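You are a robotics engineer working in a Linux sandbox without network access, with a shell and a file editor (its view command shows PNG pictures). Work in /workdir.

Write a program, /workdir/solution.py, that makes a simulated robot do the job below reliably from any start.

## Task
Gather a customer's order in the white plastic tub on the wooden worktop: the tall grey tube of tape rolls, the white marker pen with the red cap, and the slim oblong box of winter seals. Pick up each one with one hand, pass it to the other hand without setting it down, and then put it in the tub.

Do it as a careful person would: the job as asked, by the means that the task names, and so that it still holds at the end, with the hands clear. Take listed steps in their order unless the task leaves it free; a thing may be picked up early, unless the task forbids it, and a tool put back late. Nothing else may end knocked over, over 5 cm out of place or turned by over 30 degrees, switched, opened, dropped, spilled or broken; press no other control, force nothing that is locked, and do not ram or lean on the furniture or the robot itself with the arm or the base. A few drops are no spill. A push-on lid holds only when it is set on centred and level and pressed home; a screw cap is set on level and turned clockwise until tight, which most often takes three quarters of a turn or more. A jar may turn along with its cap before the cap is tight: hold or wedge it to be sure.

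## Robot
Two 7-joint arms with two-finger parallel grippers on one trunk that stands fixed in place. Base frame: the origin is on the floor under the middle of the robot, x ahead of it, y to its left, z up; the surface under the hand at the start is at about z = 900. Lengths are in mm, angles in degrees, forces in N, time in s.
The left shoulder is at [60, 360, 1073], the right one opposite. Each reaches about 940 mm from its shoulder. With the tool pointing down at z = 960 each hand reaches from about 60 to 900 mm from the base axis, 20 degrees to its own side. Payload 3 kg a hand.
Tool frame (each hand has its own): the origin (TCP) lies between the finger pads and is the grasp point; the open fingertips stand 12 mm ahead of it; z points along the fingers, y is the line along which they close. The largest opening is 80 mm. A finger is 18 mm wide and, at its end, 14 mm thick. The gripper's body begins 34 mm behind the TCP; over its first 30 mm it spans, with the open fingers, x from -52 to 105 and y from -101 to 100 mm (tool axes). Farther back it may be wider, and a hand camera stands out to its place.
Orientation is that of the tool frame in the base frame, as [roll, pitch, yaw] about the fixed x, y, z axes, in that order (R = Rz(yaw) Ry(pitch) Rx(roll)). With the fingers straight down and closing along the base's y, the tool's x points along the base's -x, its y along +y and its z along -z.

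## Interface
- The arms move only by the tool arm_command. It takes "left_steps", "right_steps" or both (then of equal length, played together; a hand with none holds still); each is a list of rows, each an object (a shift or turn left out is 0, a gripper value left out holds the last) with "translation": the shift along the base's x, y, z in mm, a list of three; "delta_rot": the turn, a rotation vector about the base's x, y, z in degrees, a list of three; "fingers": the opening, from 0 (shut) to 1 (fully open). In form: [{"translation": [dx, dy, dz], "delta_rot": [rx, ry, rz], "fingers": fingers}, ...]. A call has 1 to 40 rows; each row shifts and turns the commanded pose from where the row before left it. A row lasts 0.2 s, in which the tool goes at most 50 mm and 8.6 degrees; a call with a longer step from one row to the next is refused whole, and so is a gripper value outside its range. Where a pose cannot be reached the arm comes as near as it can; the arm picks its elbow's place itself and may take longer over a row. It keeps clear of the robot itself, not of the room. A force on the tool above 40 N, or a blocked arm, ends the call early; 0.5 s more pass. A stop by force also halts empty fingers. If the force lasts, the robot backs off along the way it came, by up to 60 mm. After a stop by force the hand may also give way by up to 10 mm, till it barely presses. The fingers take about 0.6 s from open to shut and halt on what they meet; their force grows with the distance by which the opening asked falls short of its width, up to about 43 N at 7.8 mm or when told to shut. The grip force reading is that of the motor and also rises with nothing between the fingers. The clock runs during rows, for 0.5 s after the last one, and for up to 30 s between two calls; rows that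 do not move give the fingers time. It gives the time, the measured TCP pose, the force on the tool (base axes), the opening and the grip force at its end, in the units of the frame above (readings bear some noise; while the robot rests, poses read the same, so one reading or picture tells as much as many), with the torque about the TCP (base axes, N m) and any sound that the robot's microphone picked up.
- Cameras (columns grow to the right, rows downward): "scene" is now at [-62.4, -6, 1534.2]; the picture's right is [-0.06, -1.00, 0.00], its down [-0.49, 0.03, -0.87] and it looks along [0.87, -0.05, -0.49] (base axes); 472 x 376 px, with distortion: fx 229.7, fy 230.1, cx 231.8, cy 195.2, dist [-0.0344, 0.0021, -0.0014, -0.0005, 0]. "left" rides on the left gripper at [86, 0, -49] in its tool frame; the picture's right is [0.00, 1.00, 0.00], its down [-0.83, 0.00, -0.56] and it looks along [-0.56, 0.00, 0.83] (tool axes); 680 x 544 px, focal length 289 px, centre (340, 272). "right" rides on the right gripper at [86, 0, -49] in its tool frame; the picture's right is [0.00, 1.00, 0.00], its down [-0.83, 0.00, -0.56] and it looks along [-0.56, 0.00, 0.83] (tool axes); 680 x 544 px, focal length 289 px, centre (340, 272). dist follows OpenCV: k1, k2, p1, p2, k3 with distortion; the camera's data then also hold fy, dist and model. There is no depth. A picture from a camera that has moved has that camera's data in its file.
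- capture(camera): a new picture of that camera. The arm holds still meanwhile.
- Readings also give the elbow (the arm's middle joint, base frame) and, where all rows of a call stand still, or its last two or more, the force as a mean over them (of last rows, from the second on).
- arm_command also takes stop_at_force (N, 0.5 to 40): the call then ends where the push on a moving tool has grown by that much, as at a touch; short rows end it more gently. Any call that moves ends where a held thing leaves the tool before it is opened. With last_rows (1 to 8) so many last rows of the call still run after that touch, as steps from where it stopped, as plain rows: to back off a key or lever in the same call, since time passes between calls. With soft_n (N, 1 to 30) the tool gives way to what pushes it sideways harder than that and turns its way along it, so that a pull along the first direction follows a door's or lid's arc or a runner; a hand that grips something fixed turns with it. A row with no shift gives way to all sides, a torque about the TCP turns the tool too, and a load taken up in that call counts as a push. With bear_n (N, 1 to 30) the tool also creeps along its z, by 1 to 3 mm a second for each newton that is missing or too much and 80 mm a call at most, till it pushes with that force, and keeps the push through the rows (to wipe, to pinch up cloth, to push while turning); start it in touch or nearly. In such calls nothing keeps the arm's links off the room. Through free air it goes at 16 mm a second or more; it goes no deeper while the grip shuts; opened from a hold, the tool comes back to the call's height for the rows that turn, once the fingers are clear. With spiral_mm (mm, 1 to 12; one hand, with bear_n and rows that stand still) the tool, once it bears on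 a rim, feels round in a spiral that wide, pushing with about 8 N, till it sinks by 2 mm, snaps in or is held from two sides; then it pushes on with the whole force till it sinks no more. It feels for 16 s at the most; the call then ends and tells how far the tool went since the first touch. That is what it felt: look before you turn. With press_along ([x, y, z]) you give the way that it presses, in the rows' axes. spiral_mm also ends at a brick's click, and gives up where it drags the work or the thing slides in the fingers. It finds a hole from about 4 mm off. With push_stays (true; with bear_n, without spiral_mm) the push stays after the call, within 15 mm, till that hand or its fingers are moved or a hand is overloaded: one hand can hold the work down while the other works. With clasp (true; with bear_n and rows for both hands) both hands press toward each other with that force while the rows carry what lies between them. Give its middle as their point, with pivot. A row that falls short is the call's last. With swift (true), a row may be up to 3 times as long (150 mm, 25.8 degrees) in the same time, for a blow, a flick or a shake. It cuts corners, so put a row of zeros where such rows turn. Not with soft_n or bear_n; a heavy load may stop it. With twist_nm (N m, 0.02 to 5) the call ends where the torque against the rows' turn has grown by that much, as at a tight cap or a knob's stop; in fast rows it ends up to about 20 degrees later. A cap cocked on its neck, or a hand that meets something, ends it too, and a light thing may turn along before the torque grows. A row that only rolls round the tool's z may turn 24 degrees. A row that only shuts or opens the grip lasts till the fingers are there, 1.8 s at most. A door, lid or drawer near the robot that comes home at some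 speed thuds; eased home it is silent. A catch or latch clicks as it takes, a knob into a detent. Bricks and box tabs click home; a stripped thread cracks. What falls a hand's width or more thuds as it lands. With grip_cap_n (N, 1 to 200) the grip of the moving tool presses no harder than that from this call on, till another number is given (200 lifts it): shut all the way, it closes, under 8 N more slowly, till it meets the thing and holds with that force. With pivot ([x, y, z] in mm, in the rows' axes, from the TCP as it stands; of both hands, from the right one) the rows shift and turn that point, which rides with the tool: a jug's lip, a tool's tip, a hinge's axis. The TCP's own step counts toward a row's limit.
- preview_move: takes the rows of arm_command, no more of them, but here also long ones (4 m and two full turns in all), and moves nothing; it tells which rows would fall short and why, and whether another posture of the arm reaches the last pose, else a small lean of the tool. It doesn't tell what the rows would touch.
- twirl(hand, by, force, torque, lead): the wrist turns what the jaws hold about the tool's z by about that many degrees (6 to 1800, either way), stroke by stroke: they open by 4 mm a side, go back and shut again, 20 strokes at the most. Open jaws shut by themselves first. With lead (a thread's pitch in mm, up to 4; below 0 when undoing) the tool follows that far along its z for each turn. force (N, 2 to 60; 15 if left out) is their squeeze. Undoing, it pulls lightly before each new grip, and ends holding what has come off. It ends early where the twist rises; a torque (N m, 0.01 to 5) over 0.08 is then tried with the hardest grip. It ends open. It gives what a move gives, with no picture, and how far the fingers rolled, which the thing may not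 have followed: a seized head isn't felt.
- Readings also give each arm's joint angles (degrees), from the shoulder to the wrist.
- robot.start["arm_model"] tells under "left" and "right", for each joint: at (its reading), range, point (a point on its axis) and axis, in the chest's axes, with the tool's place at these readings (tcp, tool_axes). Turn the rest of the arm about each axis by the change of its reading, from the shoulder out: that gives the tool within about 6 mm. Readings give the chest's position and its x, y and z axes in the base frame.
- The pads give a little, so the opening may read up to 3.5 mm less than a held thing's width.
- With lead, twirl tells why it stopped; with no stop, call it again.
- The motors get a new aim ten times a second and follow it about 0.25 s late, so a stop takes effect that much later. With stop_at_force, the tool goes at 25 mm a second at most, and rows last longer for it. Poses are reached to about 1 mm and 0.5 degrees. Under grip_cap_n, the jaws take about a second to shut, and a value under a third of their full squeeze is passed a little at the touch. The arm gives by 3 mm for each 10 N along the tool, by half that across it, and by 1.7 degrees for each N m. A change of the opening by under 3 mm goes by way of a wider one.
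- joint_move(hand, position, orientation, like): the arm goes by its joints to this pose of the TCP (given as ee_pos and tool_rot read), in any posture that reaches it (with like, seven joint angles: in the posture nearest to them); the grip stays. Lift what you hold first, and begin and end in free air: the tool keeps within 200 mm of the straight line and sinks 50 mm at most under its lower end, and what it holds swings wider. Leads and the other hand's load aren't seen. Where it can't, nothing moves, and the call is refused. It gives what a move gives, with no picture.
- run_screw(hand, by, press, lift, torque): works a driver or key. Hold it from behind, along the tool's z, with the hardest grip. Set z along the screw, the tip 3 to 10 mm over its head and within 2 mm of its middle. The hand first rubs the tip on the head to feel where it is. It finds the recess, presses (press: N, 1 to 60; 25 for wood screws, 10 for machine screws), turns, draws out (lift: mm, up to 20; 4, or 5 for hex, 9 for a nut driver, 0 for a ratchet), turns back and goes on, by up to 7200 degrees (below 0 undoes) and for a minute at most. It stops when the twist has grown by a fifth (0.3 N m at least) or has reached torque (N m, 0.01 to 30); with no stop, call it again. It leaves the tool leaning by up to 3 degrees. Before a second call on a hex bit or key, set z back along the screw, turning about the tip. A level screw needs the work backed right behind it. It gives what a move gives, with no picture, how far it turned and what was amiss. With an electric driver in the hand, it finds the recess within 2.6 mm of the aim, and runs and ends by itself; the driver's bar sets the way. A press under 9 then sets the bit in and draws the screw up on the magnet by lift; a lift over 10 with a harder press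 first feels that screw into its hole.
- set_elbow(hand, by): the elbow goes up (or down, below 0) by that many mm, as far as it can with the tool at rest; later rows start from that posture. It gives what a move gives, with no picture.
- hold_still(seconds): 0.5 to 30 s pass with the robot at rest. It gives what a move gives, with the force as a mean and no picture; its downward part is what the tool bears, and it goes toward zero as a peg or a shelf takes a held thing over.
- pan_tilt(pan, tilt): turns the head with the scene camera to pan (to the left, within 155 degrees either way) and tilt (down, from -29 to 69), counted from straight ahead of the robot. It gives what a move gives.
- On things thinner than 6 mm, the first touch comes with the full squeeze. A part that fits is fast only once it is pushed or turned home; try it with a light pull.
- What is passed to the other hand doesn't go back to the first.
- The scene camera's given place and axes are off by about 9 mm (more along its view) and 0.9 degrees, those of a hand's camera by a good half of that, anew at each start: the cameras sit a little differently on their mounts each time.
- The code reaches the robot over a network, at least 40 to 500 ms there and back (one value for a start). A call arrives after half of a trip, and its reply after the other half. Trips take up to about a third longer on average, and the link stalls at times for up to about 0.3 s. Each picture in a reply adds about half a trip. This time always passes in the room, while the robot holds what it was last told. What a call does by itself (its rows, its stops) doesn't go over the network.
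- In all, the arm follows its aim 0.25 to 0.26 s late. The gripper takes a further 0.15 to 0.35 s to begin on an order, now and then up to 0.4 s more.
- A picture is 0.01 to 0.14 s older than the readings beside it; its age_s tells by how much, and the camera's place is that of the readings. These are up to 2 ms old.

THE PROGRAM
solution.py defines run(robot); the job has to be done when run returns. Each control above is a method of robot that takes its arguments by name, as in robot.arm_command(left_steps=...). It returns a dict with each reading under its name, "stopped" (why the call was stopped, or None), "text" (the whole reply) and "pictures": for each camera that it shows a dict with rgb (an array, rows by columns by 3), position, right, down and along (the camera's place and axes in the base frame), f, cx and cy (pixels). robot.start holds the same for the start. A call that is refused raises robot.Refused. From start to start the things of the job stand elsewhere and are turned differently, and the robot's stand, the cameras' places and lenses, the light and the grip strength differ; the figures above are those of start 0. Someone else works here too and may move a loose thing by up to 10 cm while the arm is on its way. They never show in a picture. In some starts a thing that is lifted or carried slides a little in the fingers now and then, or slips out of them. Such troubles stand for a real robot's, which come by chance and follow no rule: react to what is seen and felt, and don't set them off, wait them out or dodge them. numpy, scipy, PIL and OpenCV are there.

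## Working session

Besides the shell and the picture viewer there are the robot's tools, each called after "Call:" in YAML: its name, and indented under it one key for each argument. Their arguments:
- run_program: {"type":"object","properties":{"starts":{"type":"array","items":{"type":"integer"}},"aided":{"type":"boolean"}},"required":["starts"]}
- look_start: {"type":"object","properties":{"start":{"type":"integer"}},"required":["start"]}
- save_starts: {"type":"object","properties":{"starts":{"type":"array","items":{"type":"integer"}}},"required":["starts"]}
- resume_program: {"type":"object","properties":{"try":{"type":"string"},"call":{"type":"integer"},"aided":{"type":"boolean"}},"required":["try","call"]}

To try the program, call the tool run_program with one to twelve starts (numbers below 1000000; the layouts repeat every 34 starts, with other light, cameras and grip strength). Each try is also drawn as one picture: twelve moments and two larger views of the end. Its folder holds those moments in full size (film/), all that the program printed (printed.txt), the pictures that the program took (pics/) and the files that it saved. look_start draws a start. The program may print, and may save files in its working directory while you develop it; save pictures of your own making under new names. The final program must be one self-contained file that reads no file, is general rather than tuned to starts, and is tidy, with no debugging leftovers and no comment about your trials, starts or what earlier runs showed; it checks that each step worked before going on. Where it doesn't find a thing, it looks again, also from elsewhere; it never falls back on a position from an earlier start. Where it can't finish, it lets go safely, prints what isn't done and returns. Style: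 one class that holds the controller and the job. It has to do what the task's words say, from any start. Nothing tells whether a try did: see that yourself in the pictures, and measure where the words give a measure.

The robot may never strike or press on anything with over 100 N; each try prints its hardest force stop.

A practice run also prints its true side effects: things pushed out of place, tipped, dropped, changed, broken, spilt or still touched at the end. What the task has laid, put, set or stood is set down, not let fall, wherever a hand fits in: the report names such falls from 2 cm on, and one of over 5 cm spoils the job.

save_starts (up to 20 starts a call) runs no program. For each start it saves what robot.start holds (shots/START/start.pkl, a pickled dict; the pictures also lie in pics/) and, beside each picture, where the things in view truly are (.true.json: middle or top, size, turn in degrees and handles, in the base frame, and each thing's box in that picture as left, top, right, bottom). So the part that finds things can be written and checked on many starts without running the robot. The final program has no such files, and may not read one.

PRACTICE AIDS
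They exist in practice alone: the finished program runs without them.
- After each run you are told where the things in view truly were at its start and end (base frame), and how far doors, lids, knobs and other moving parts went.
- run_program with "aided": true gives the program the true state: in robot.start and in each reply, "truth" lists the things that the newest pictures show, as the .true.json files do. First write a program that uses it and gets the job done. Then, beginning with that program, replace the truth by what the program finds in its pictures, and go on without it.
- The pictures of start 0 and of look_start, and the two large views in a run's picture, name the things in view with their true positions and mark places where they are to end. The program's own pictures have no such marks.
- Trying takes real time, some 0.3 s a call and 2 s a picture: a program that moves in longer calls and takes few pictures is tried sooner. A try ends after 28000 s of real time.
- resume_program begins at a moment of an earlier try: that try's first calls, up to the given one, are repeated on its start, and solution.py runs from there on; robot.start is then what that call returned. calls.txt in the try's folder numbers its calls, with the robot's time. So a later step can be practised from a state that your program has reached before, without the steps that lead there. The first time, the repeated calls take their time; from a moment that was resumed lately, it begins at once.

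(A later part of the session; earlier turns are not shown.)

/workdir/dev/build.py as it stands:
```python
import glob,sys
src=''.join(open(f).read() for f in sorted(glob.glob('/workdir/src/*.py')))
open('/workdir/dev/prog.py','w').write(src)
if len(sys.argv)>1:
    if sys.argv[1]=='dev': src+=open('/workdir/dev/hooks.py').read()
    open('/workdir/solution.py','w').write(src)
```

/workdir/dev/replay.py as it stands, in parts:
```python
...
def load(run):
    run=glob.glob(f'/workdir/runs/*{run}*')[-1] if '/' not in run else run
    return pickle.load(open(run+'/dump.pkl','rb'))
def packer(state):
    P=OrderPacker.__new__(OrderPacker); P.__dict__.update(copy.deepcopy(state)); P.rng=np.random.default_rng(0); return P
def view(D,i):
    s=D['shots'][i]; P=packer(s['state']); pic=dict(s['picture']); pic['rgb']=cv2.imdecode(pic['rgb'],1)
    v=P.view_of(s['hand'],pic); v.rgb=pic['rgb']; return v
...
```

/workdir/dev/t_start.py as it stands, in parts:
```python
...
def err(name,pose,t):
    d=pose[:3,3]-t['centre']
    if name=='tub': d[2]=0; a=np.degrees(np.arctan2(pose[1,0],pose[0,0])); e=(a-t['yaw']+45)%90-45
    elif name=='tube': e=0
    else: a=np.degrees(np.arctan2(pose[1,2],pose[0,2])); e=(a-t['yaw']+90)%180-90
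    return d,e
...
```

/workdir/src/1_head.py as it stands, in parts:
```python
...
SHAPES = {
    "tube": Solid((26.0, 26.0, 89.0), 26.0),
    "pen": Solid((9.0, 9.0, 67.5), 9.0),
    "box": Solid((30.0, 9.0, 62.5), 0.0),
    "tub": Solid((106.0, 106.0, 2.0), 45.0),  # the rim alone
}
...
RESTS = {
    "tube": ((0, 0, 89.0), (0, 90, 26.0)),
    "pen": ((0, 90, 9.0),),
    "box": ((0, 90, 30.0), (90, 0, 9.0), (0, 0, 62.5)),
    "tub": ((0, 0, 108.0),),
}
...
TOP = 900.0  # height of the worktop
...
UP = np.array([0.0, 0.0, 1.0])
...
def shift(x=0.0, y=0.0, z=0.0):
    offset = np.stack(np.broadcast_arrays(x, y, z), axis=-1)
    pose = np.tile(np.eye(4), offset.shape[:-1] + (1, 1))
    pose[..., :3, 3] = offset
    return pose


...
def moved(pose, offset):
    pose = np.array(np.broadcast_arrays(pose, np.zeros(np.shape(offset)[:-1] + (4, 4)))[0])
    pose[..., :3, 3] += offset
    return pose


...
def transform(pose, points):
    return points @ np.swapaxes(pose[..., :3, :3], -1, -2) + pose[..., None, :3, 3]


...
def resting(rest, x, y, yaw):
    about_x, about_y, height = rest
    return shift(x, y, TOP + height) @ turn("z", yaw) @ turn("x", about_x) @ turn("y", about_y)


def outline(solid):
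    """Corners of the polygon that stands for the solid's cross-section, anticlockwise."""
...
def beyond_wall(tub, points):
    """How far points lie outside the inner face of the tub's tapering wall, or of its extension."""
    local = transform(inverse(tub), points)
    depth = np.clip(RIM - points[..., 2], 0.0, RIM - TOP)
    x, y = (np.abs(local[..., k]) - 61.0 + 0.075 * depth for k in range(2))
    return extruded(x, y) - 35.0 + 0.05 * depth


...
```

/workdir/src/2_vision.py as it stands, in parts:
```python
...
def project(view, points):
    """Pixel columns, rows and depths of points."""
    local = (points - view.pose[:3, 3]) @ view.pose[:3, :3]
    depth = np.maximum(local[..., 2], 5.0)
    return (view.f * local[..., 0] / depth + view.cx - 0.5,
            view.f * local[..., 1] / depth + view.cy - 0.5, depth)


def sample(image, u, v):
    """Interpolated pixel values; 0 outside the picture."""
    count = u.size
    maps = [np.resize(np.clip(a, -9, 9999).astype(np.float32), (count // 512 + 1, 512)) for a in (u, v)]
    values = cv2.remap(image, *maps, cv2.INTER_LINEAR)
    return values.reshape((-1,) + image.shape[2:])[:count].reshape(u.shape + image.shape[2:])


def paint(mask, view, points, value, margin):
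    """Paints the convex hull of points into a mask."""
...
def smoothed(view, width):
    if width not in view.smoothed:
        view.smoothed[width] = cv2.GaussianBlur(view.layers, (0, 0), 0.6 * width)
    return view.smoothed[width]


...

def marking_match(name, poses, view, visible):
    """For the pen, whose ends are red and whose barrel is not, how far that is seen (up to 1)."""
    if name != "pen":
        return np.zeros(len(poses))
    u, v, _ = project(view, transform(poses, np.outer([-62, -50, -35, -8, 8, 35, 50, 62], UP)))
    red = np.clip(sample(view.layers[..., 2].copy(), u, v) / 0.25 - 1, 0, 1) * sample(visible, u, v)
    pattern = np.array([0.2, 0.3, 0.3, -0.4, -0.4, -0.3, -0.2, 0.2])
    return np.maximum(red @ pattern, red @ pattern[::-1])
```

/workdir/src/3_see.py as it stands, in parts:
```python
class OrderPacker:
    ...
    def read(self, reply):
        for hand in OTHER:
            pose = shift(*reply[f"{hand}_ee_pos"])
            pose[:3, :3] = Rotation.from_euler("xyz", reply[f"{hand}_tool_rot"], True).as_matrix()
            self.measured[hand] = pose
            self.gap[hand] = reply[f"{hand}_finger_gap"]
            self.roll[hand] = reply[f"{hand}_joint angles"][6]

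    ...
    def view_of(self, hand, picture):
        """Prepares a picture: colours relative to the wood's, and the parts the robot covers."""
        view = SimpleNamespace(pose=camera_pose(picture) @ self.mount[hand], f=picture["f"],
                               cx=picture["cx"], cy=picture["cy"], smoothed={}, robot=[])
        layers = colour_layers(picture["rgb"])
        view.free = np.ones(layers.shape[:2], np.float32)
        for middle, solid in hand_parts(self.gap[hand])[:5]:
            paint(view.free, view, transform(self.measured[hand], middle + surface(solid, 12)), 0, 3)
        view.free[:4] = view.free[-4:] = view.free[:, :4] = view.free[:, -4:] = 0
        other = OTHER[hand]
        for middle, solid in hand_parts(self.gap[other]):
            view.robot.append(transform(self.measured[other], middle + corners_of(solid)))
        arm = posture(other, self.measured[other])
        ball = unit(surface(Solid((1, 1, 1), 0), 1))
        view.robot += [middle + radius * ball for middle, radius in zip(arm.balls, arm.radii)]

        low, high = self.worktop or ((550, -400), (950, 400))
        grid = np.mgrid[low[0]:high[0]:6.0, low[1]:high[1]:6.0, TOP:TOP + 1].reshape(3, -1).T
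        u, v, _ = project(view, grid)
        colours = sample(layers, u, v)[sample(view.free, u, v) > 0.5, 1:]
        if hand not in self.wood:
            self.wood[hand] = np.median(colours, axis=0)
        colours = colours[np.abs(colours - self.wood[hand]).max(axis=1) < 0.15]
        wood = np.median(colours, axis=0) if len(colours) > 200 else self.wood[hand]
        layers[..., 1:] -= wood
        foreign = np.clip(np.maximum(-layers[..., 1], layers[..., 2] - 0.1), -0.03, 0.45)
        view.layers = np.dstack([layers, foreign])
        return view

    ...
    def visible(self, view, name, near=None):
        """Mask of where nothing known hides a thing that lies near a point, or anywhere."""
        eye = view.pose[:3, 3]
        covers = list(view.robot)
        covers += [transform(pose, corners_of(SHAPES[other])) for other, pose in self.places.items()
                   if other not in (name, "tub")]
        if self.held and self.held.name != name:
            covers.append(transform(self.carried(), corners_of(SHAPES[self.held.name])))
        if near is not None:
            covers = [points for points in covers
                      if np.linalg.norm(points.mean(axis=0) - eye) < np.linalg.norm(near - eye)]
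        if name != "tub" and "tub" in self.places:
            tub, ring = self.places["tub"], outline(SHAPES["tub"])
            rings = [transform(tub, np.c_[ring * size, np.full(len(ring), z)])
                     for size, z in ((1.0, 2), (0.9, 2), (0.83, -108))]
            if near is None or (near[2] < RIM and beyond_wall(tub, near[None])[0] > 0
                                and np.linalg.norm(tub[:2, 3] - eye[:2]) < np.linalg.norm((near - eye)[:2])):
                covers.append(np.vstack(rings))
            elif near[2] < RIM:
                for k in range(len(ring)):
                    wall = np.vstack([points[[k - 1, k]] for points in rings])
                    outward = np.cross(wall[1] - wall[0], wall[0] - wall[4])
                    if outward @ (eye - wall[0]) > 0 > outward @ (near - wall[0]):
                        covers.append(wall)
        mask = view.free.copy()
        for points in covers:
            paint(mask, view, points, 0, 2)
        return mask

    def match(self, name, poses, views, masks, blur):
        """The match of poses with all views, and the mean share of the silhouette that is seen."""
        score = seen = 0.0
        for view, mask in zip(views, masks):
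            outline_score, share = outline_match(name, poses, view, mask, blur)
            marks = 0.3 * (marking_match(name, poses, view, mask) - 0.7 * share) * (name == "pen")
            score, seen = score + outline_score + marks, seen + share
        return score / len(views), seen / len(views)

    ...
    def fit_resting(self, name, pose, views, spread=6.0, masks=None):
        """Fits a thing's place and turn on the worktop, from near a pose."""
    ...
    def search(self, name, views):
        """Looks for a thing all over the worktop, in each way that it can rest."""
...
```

View /workdir/pics/replay.png

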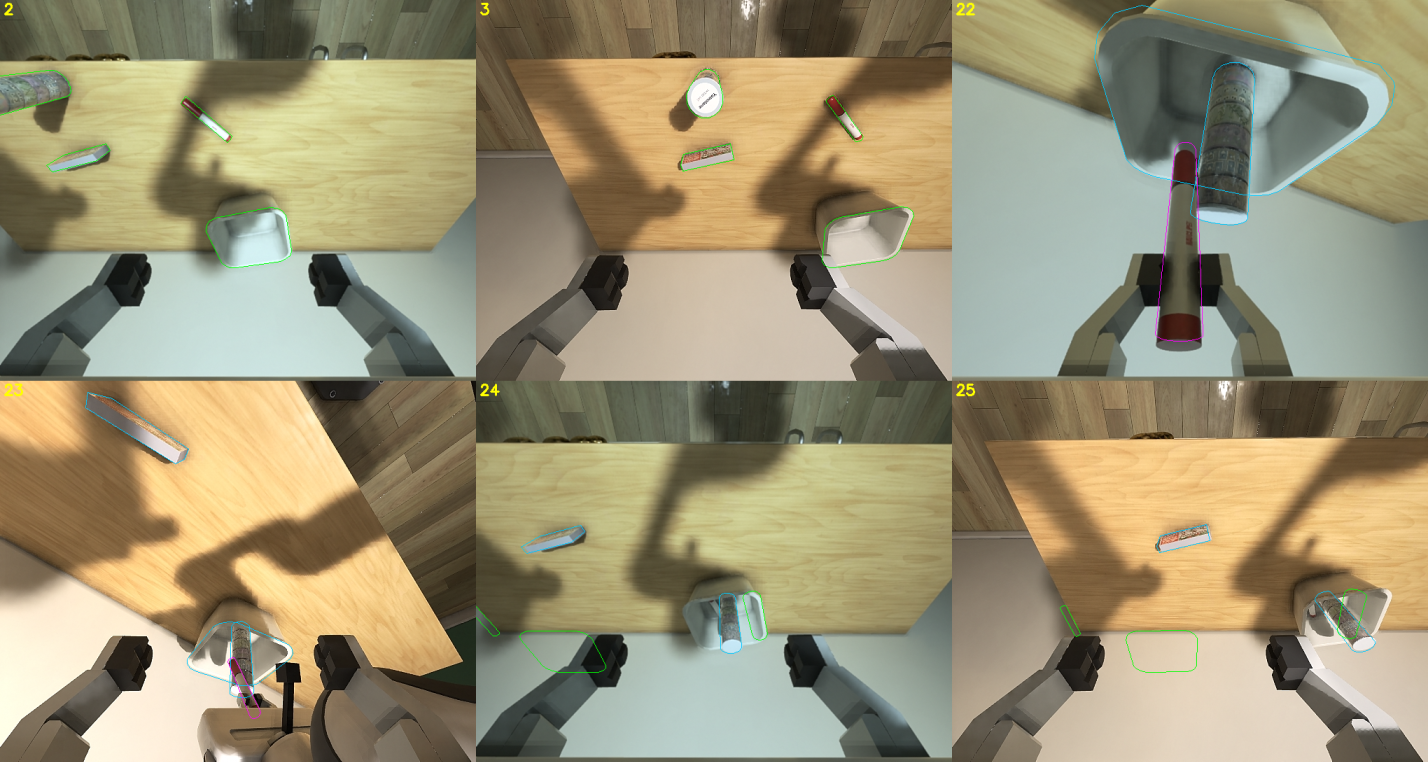

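```bash
cd /workdir && python3 - <<'EOF'
p='src/2_vision.py'; s=open(p).read()
old=s[s.index("def marking_match"):]
new='''def marking_match(name, poses, view, visible, share):
    """A bonus for what lies within the outline: the pen's red ends, the tub's pale inside."""
    if name == "pen":
        u, v, _ = project(view, transform(poses, np.outer([-62, -50, -35, -8, 8, 35, 50, 62], UP)))
        red = np.clip(sample(view.layers[..., 2].copy(), u, v) / 0.25 - 1, 0, 1) * sample(visible, u, v)
        pattern = np.array([0.2, 0.3, 0.3, -0.4, -0.4, -0.3, -0.2, 0.2])
        return 0.3 * (np.maximum(red @ pattern, red @ pattern[::-1]) - 0.7 * share)
    if name == "tub":
        ring = np.c_[outline(SHAPES[name]), np.zeros(16)]
        u, v, _ = project(view, transform(poses, np.vstack([0.85 * ring, 0.6 * ring])))
        pale = np.clip(sample(smoothed(view, 2), u, v)[..., 3] / 0.1, 0, 1)
        weight = sample(visible, u, v)
        return 0.5 * np.mean(weight * (pale - 0.6) * (weight > 0.6), axis=1)
    return 0.0


'''
s=s.replace(old,new)
open(p,'w').write(s)
p='src/3_see.py'; s=open(p).read()
s=s.replace('''            marks = 0.3 * (marking_match(name, poses, view, mask) - 0.7 * share) * (name == "pen")
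            score, seen = score + outline_score + marks, seen + share
''','''            score, seen = score + outline_score + marking_match(name, poses, view, mask, share), seen + share
''')
s=s.replace('''        mask = view.free.copy()
        for points in covers:
            paint(mask, view, points, 0, 2)
        return mask
''','''        mask = np.full_like(view.free, 0.5)
        for grown, value in ((8, 0.0), (-8, 1.0)):  # the worktop's own edge is no evidence
            low, high = self.worktop[0] - grown, self.worktop[1] + grown
            paint(mask, view, np.mgrid[low[0]:high[0]:30j, low[1]:high[1]:60j, TOP:TOP + 1].reshape(3, -1).T, value, 0)
        if near is not None and beyond_wall(self.places.get("tub", shift()), near[None])[0] < 0:
            mask[:] = 1.0
        for points in covers:
            paint(mask, view, points, 0, 2)
        return mask * view.free
''')
s=s.replace('''        low, high = self.worktop
        step = 10.0 if name == "tub" else 5.0
        spots = np.mgrid[low[0]:high[0]:step, low[1]:high[1]:step].reshape(2, -1).T
''','''        low, high = self.worktop
        step, from_wall = (10.0, 100.0) if name == "tub" else (5.0, 20.0)
        spots = np.mgrid[low[0]:high[0] - from_wall:step, low[1]:high[1]:step].reshape(2, -1).T
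''')
s=s.replace('''if near is not None and beyond_wall(self.places.get("tub", shift()), near[None])[0] < 0:
            mask[:] = 1.0
''','''if name != "tub" and "tub" in self.places and near is not None \\
                and beyond_wall(self.places["tub"], near[None])[0] < 0:
            mask[:] = 1.0
''')
open(p,'w').write(s)
EOF
python3 dev/build.py
cat > dev/t_tub.py <<'EOF'
from replay import *
from t_start import err
for run in sys.argv[1:]:
  for r in sorted(glob.glob(f'/workdir/runs/{run}*')):
    D=load(r); tub=None
    for e in D['events']:
        if e['kind']=='recheck' and 'tub' in e['truth']:
            P=packer(e['state']); V=[view(D,i) for i in e['views']]; t=e['truth']['tub']
            if len(V)<2: continue
            pose=resting(RESTS['tub'][0],*t['centre'][:2],t['yaw'])
            f=P.fit_resting('tub',pose,V); d,a=err('tub',f.pose,t)
            g=[P.fit_resting('tub',moved(pose,o),V) for o in ((50,0,0),(-50,0,0),(0,50,0))]
            line=f"{r[-11:]} {e['views']} q{f.quality:.2f} s{f.seen:.2f} {d[:2]} {a:.0f} | off "+' '.join(f'{x.quality:.2f}' for x in g if np.linalg.norm((x.pose-pose)[:2,3])>15)
            if not e['state']['held']:
                P.places.pop('tub',None); f=P.search('tub',V); line+=f' | search q{f.quality:.2f} {np.linalg.norm(err("tub",f.pose,t)[0]):.0f}'
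            print(line,flush=True)
EOF
cd dev && python3 t_tub.py 007_
```

```text
007_start16 [2, 3] q0.87 s0.68 [ 0.9 -1.1] -0 | off 0.39 | search q0.87 1
007_start16 [4, 5] q0.87 s0.68 [ 0.9 -1.4] -0 | off 0.43 0.39 | search q0.87 2
007_start16 [12, 13] q0.88 s0.71 [-0.5  2.9] -1 | off 0.45 0.46 0.46
007_start16 [17, 18] q0.84 s0.68 [ 1.  -1.1] -0 | off 0.46 | search q0.82 1
007_start16 [21, 22] q0.82 s0.68 [ 1.3 -1.1] -0 | off 0.42 | search q0.80 2
007_start16 [33, 34] q0.82 s0.79 [0.2 2.3] -1 | off 0.35 0.47 0.41
007_start16 [47, 48] q0.81 s0.68 [ 1.1 -1.5] -1 | off 0.43 0.44 0.42 | search q0.44 16
007_start16 [50, 51] q0.82 s0.69 [ 0.7 -1.1] -0 | off 0.42 0.45 0.43 | search q0.47 11
007_start16 [52, 53] q0.82 s0.68 [ 1.1 -1.1] -0 | off 0.43 0.45 0.43 | search q0.46 12
007_start16 [54, 55] q0.82 s0.69 [ 0.8 -1.1] -1 | off 0.45 0.49 | search q0.45 12
007_start16 [56, 57] q0.82 s0.69 [ 0.9 -1.2] -1 | off 0.45 0.43 | search q0.45 13
007_start16 [58, 59] q0.81 s0.68 [ 1.  -1.2] -0 | off 0.41 0.44 0.43 | search q0.76 3
007_start16 [60, 61] q0.82 s0.69 [ 0.8 -1.2] -1 | off 0.43 0.44 0.42 | search q0.45 12
007_start16 [62, 63] q0.82 s0.69 [ 0.9 -1.3] -1 | off 0.43 0.42 | search q0.44 13
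007_start16 [64, 65] q0.82 s0.69 [ 0.8 -1.3] -0 | off 0.44 0.43 | search q0.44 15
007_start16 [66, 67] q0.82 s0.69 [ 0.9 -1. ] -1 | off 0.42 0.45 0.46 | search q0.44 14
007_start17 [2, 3] q0.84 s0.63 [ 1.2 -1.2] 0 | off 0.42 0.40 | search q0.84 2
007_start17 [13, 14] q0.92 s0.72 [ 2.5 -0.3] -1 | off 
007_start17 [23, 24] q0.89 s0.78 [-0.7  0.5] 0 | off 0.38 0.52
007_start17 [33, 34] q0.88 s0.76 [-0.7  0.2] -0 | off 0.43
007_start17 [37, 38] q0.77 s0.58 [ 1.6 -1.5] -0 | off 0.25 0.43 0.45 | search q0.78 2
007_start19 [2, 3] q0.80 s0.73 [2.6 2.2] 0 | off 0.48 0.39 0.37 | search q0.80 3
007_start19 [10, 11] q0.86 s0.60 [2.6 0.5] -1 | off 0.60 0.40 0.43
007_start19 [15, 16] q0.81 s0.72 [2.6 2.6] 0 | off 0.55 0.41 0.31 | search q0.79 4
007_start19 [23, 24] q0.76 s0.56 [ 2.3 -1.5] 1 | off 0.54 0.47
007_start19 [33, 34] q0.88 s0.72 [ 0.5 -0.4] 0 | off 0.56 0.46 0.40
007_start19 [37, 38] q0.79 s0.65 [3.  2.6] 1 | off 0.58 0.41 0.42 | search q0.81 5
007_start22 [2, 3] q0.62 s0.73 [-4.8  0.3] 0 | off 0.32 0.29 | search q0.62 5
007_start22 [12, 13] q0.60 s0.51 [-3.  -0.9] 1 | off 0.39 0.43 0.22
007_start22 [22, 23] q0.53 s0.65 [-1.  -0.6] -0 | off 0.34 0.35 0.24
007_start22 [24, 25] q0.65 s0.59 [-4.9  0.3] -0 | off 0.42 0.41 0.25
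/007_start5 [2, 3] q0.91 s1.00 [-2.2 -0.5] 1 | off 0.33 0.44 | search q0.91 2
/007_start5 [10, 11] q0.95 s0.67 [-0.9  0.3] -0 | off 0.37 0.35 0.36
/007_start5 [20, 21] q0.92 s0.76 [-0.3  0.4] 0 | off 0.52 0.32
/007_start5 [34, 35] q0.89 s0.83 [-1.6  0. ] 0 | off 0.41
/007_start5 [38, 39] q0.86 s0.98 [-2.  -0.7] 0 | off 0.47 0.39 | search q0.86 2
007_start50 [2, 3] q0.95 s0.68 [-0.2 -0.2] 0 | off 0.49 0.40 | search q0.95 0
007_start50 [10, 11] q0.90 s0.70 [-0.9 -0. ] -0 | off 0.44
007_start50 [22, 23] q0.81 s0.71 [-1.4 -0.1] -0 | off 0.36 0.40 0.46
007_start50 [32, 33] q0.90 s0.73 [-1.6  0.9] -0 | off 0.39 0.51 0.46
007_start50 [36, 37] q0.91 s0.57 [-1. -0.] -0 | off 0.31 0.50 0.53 | search q0.88 2
```

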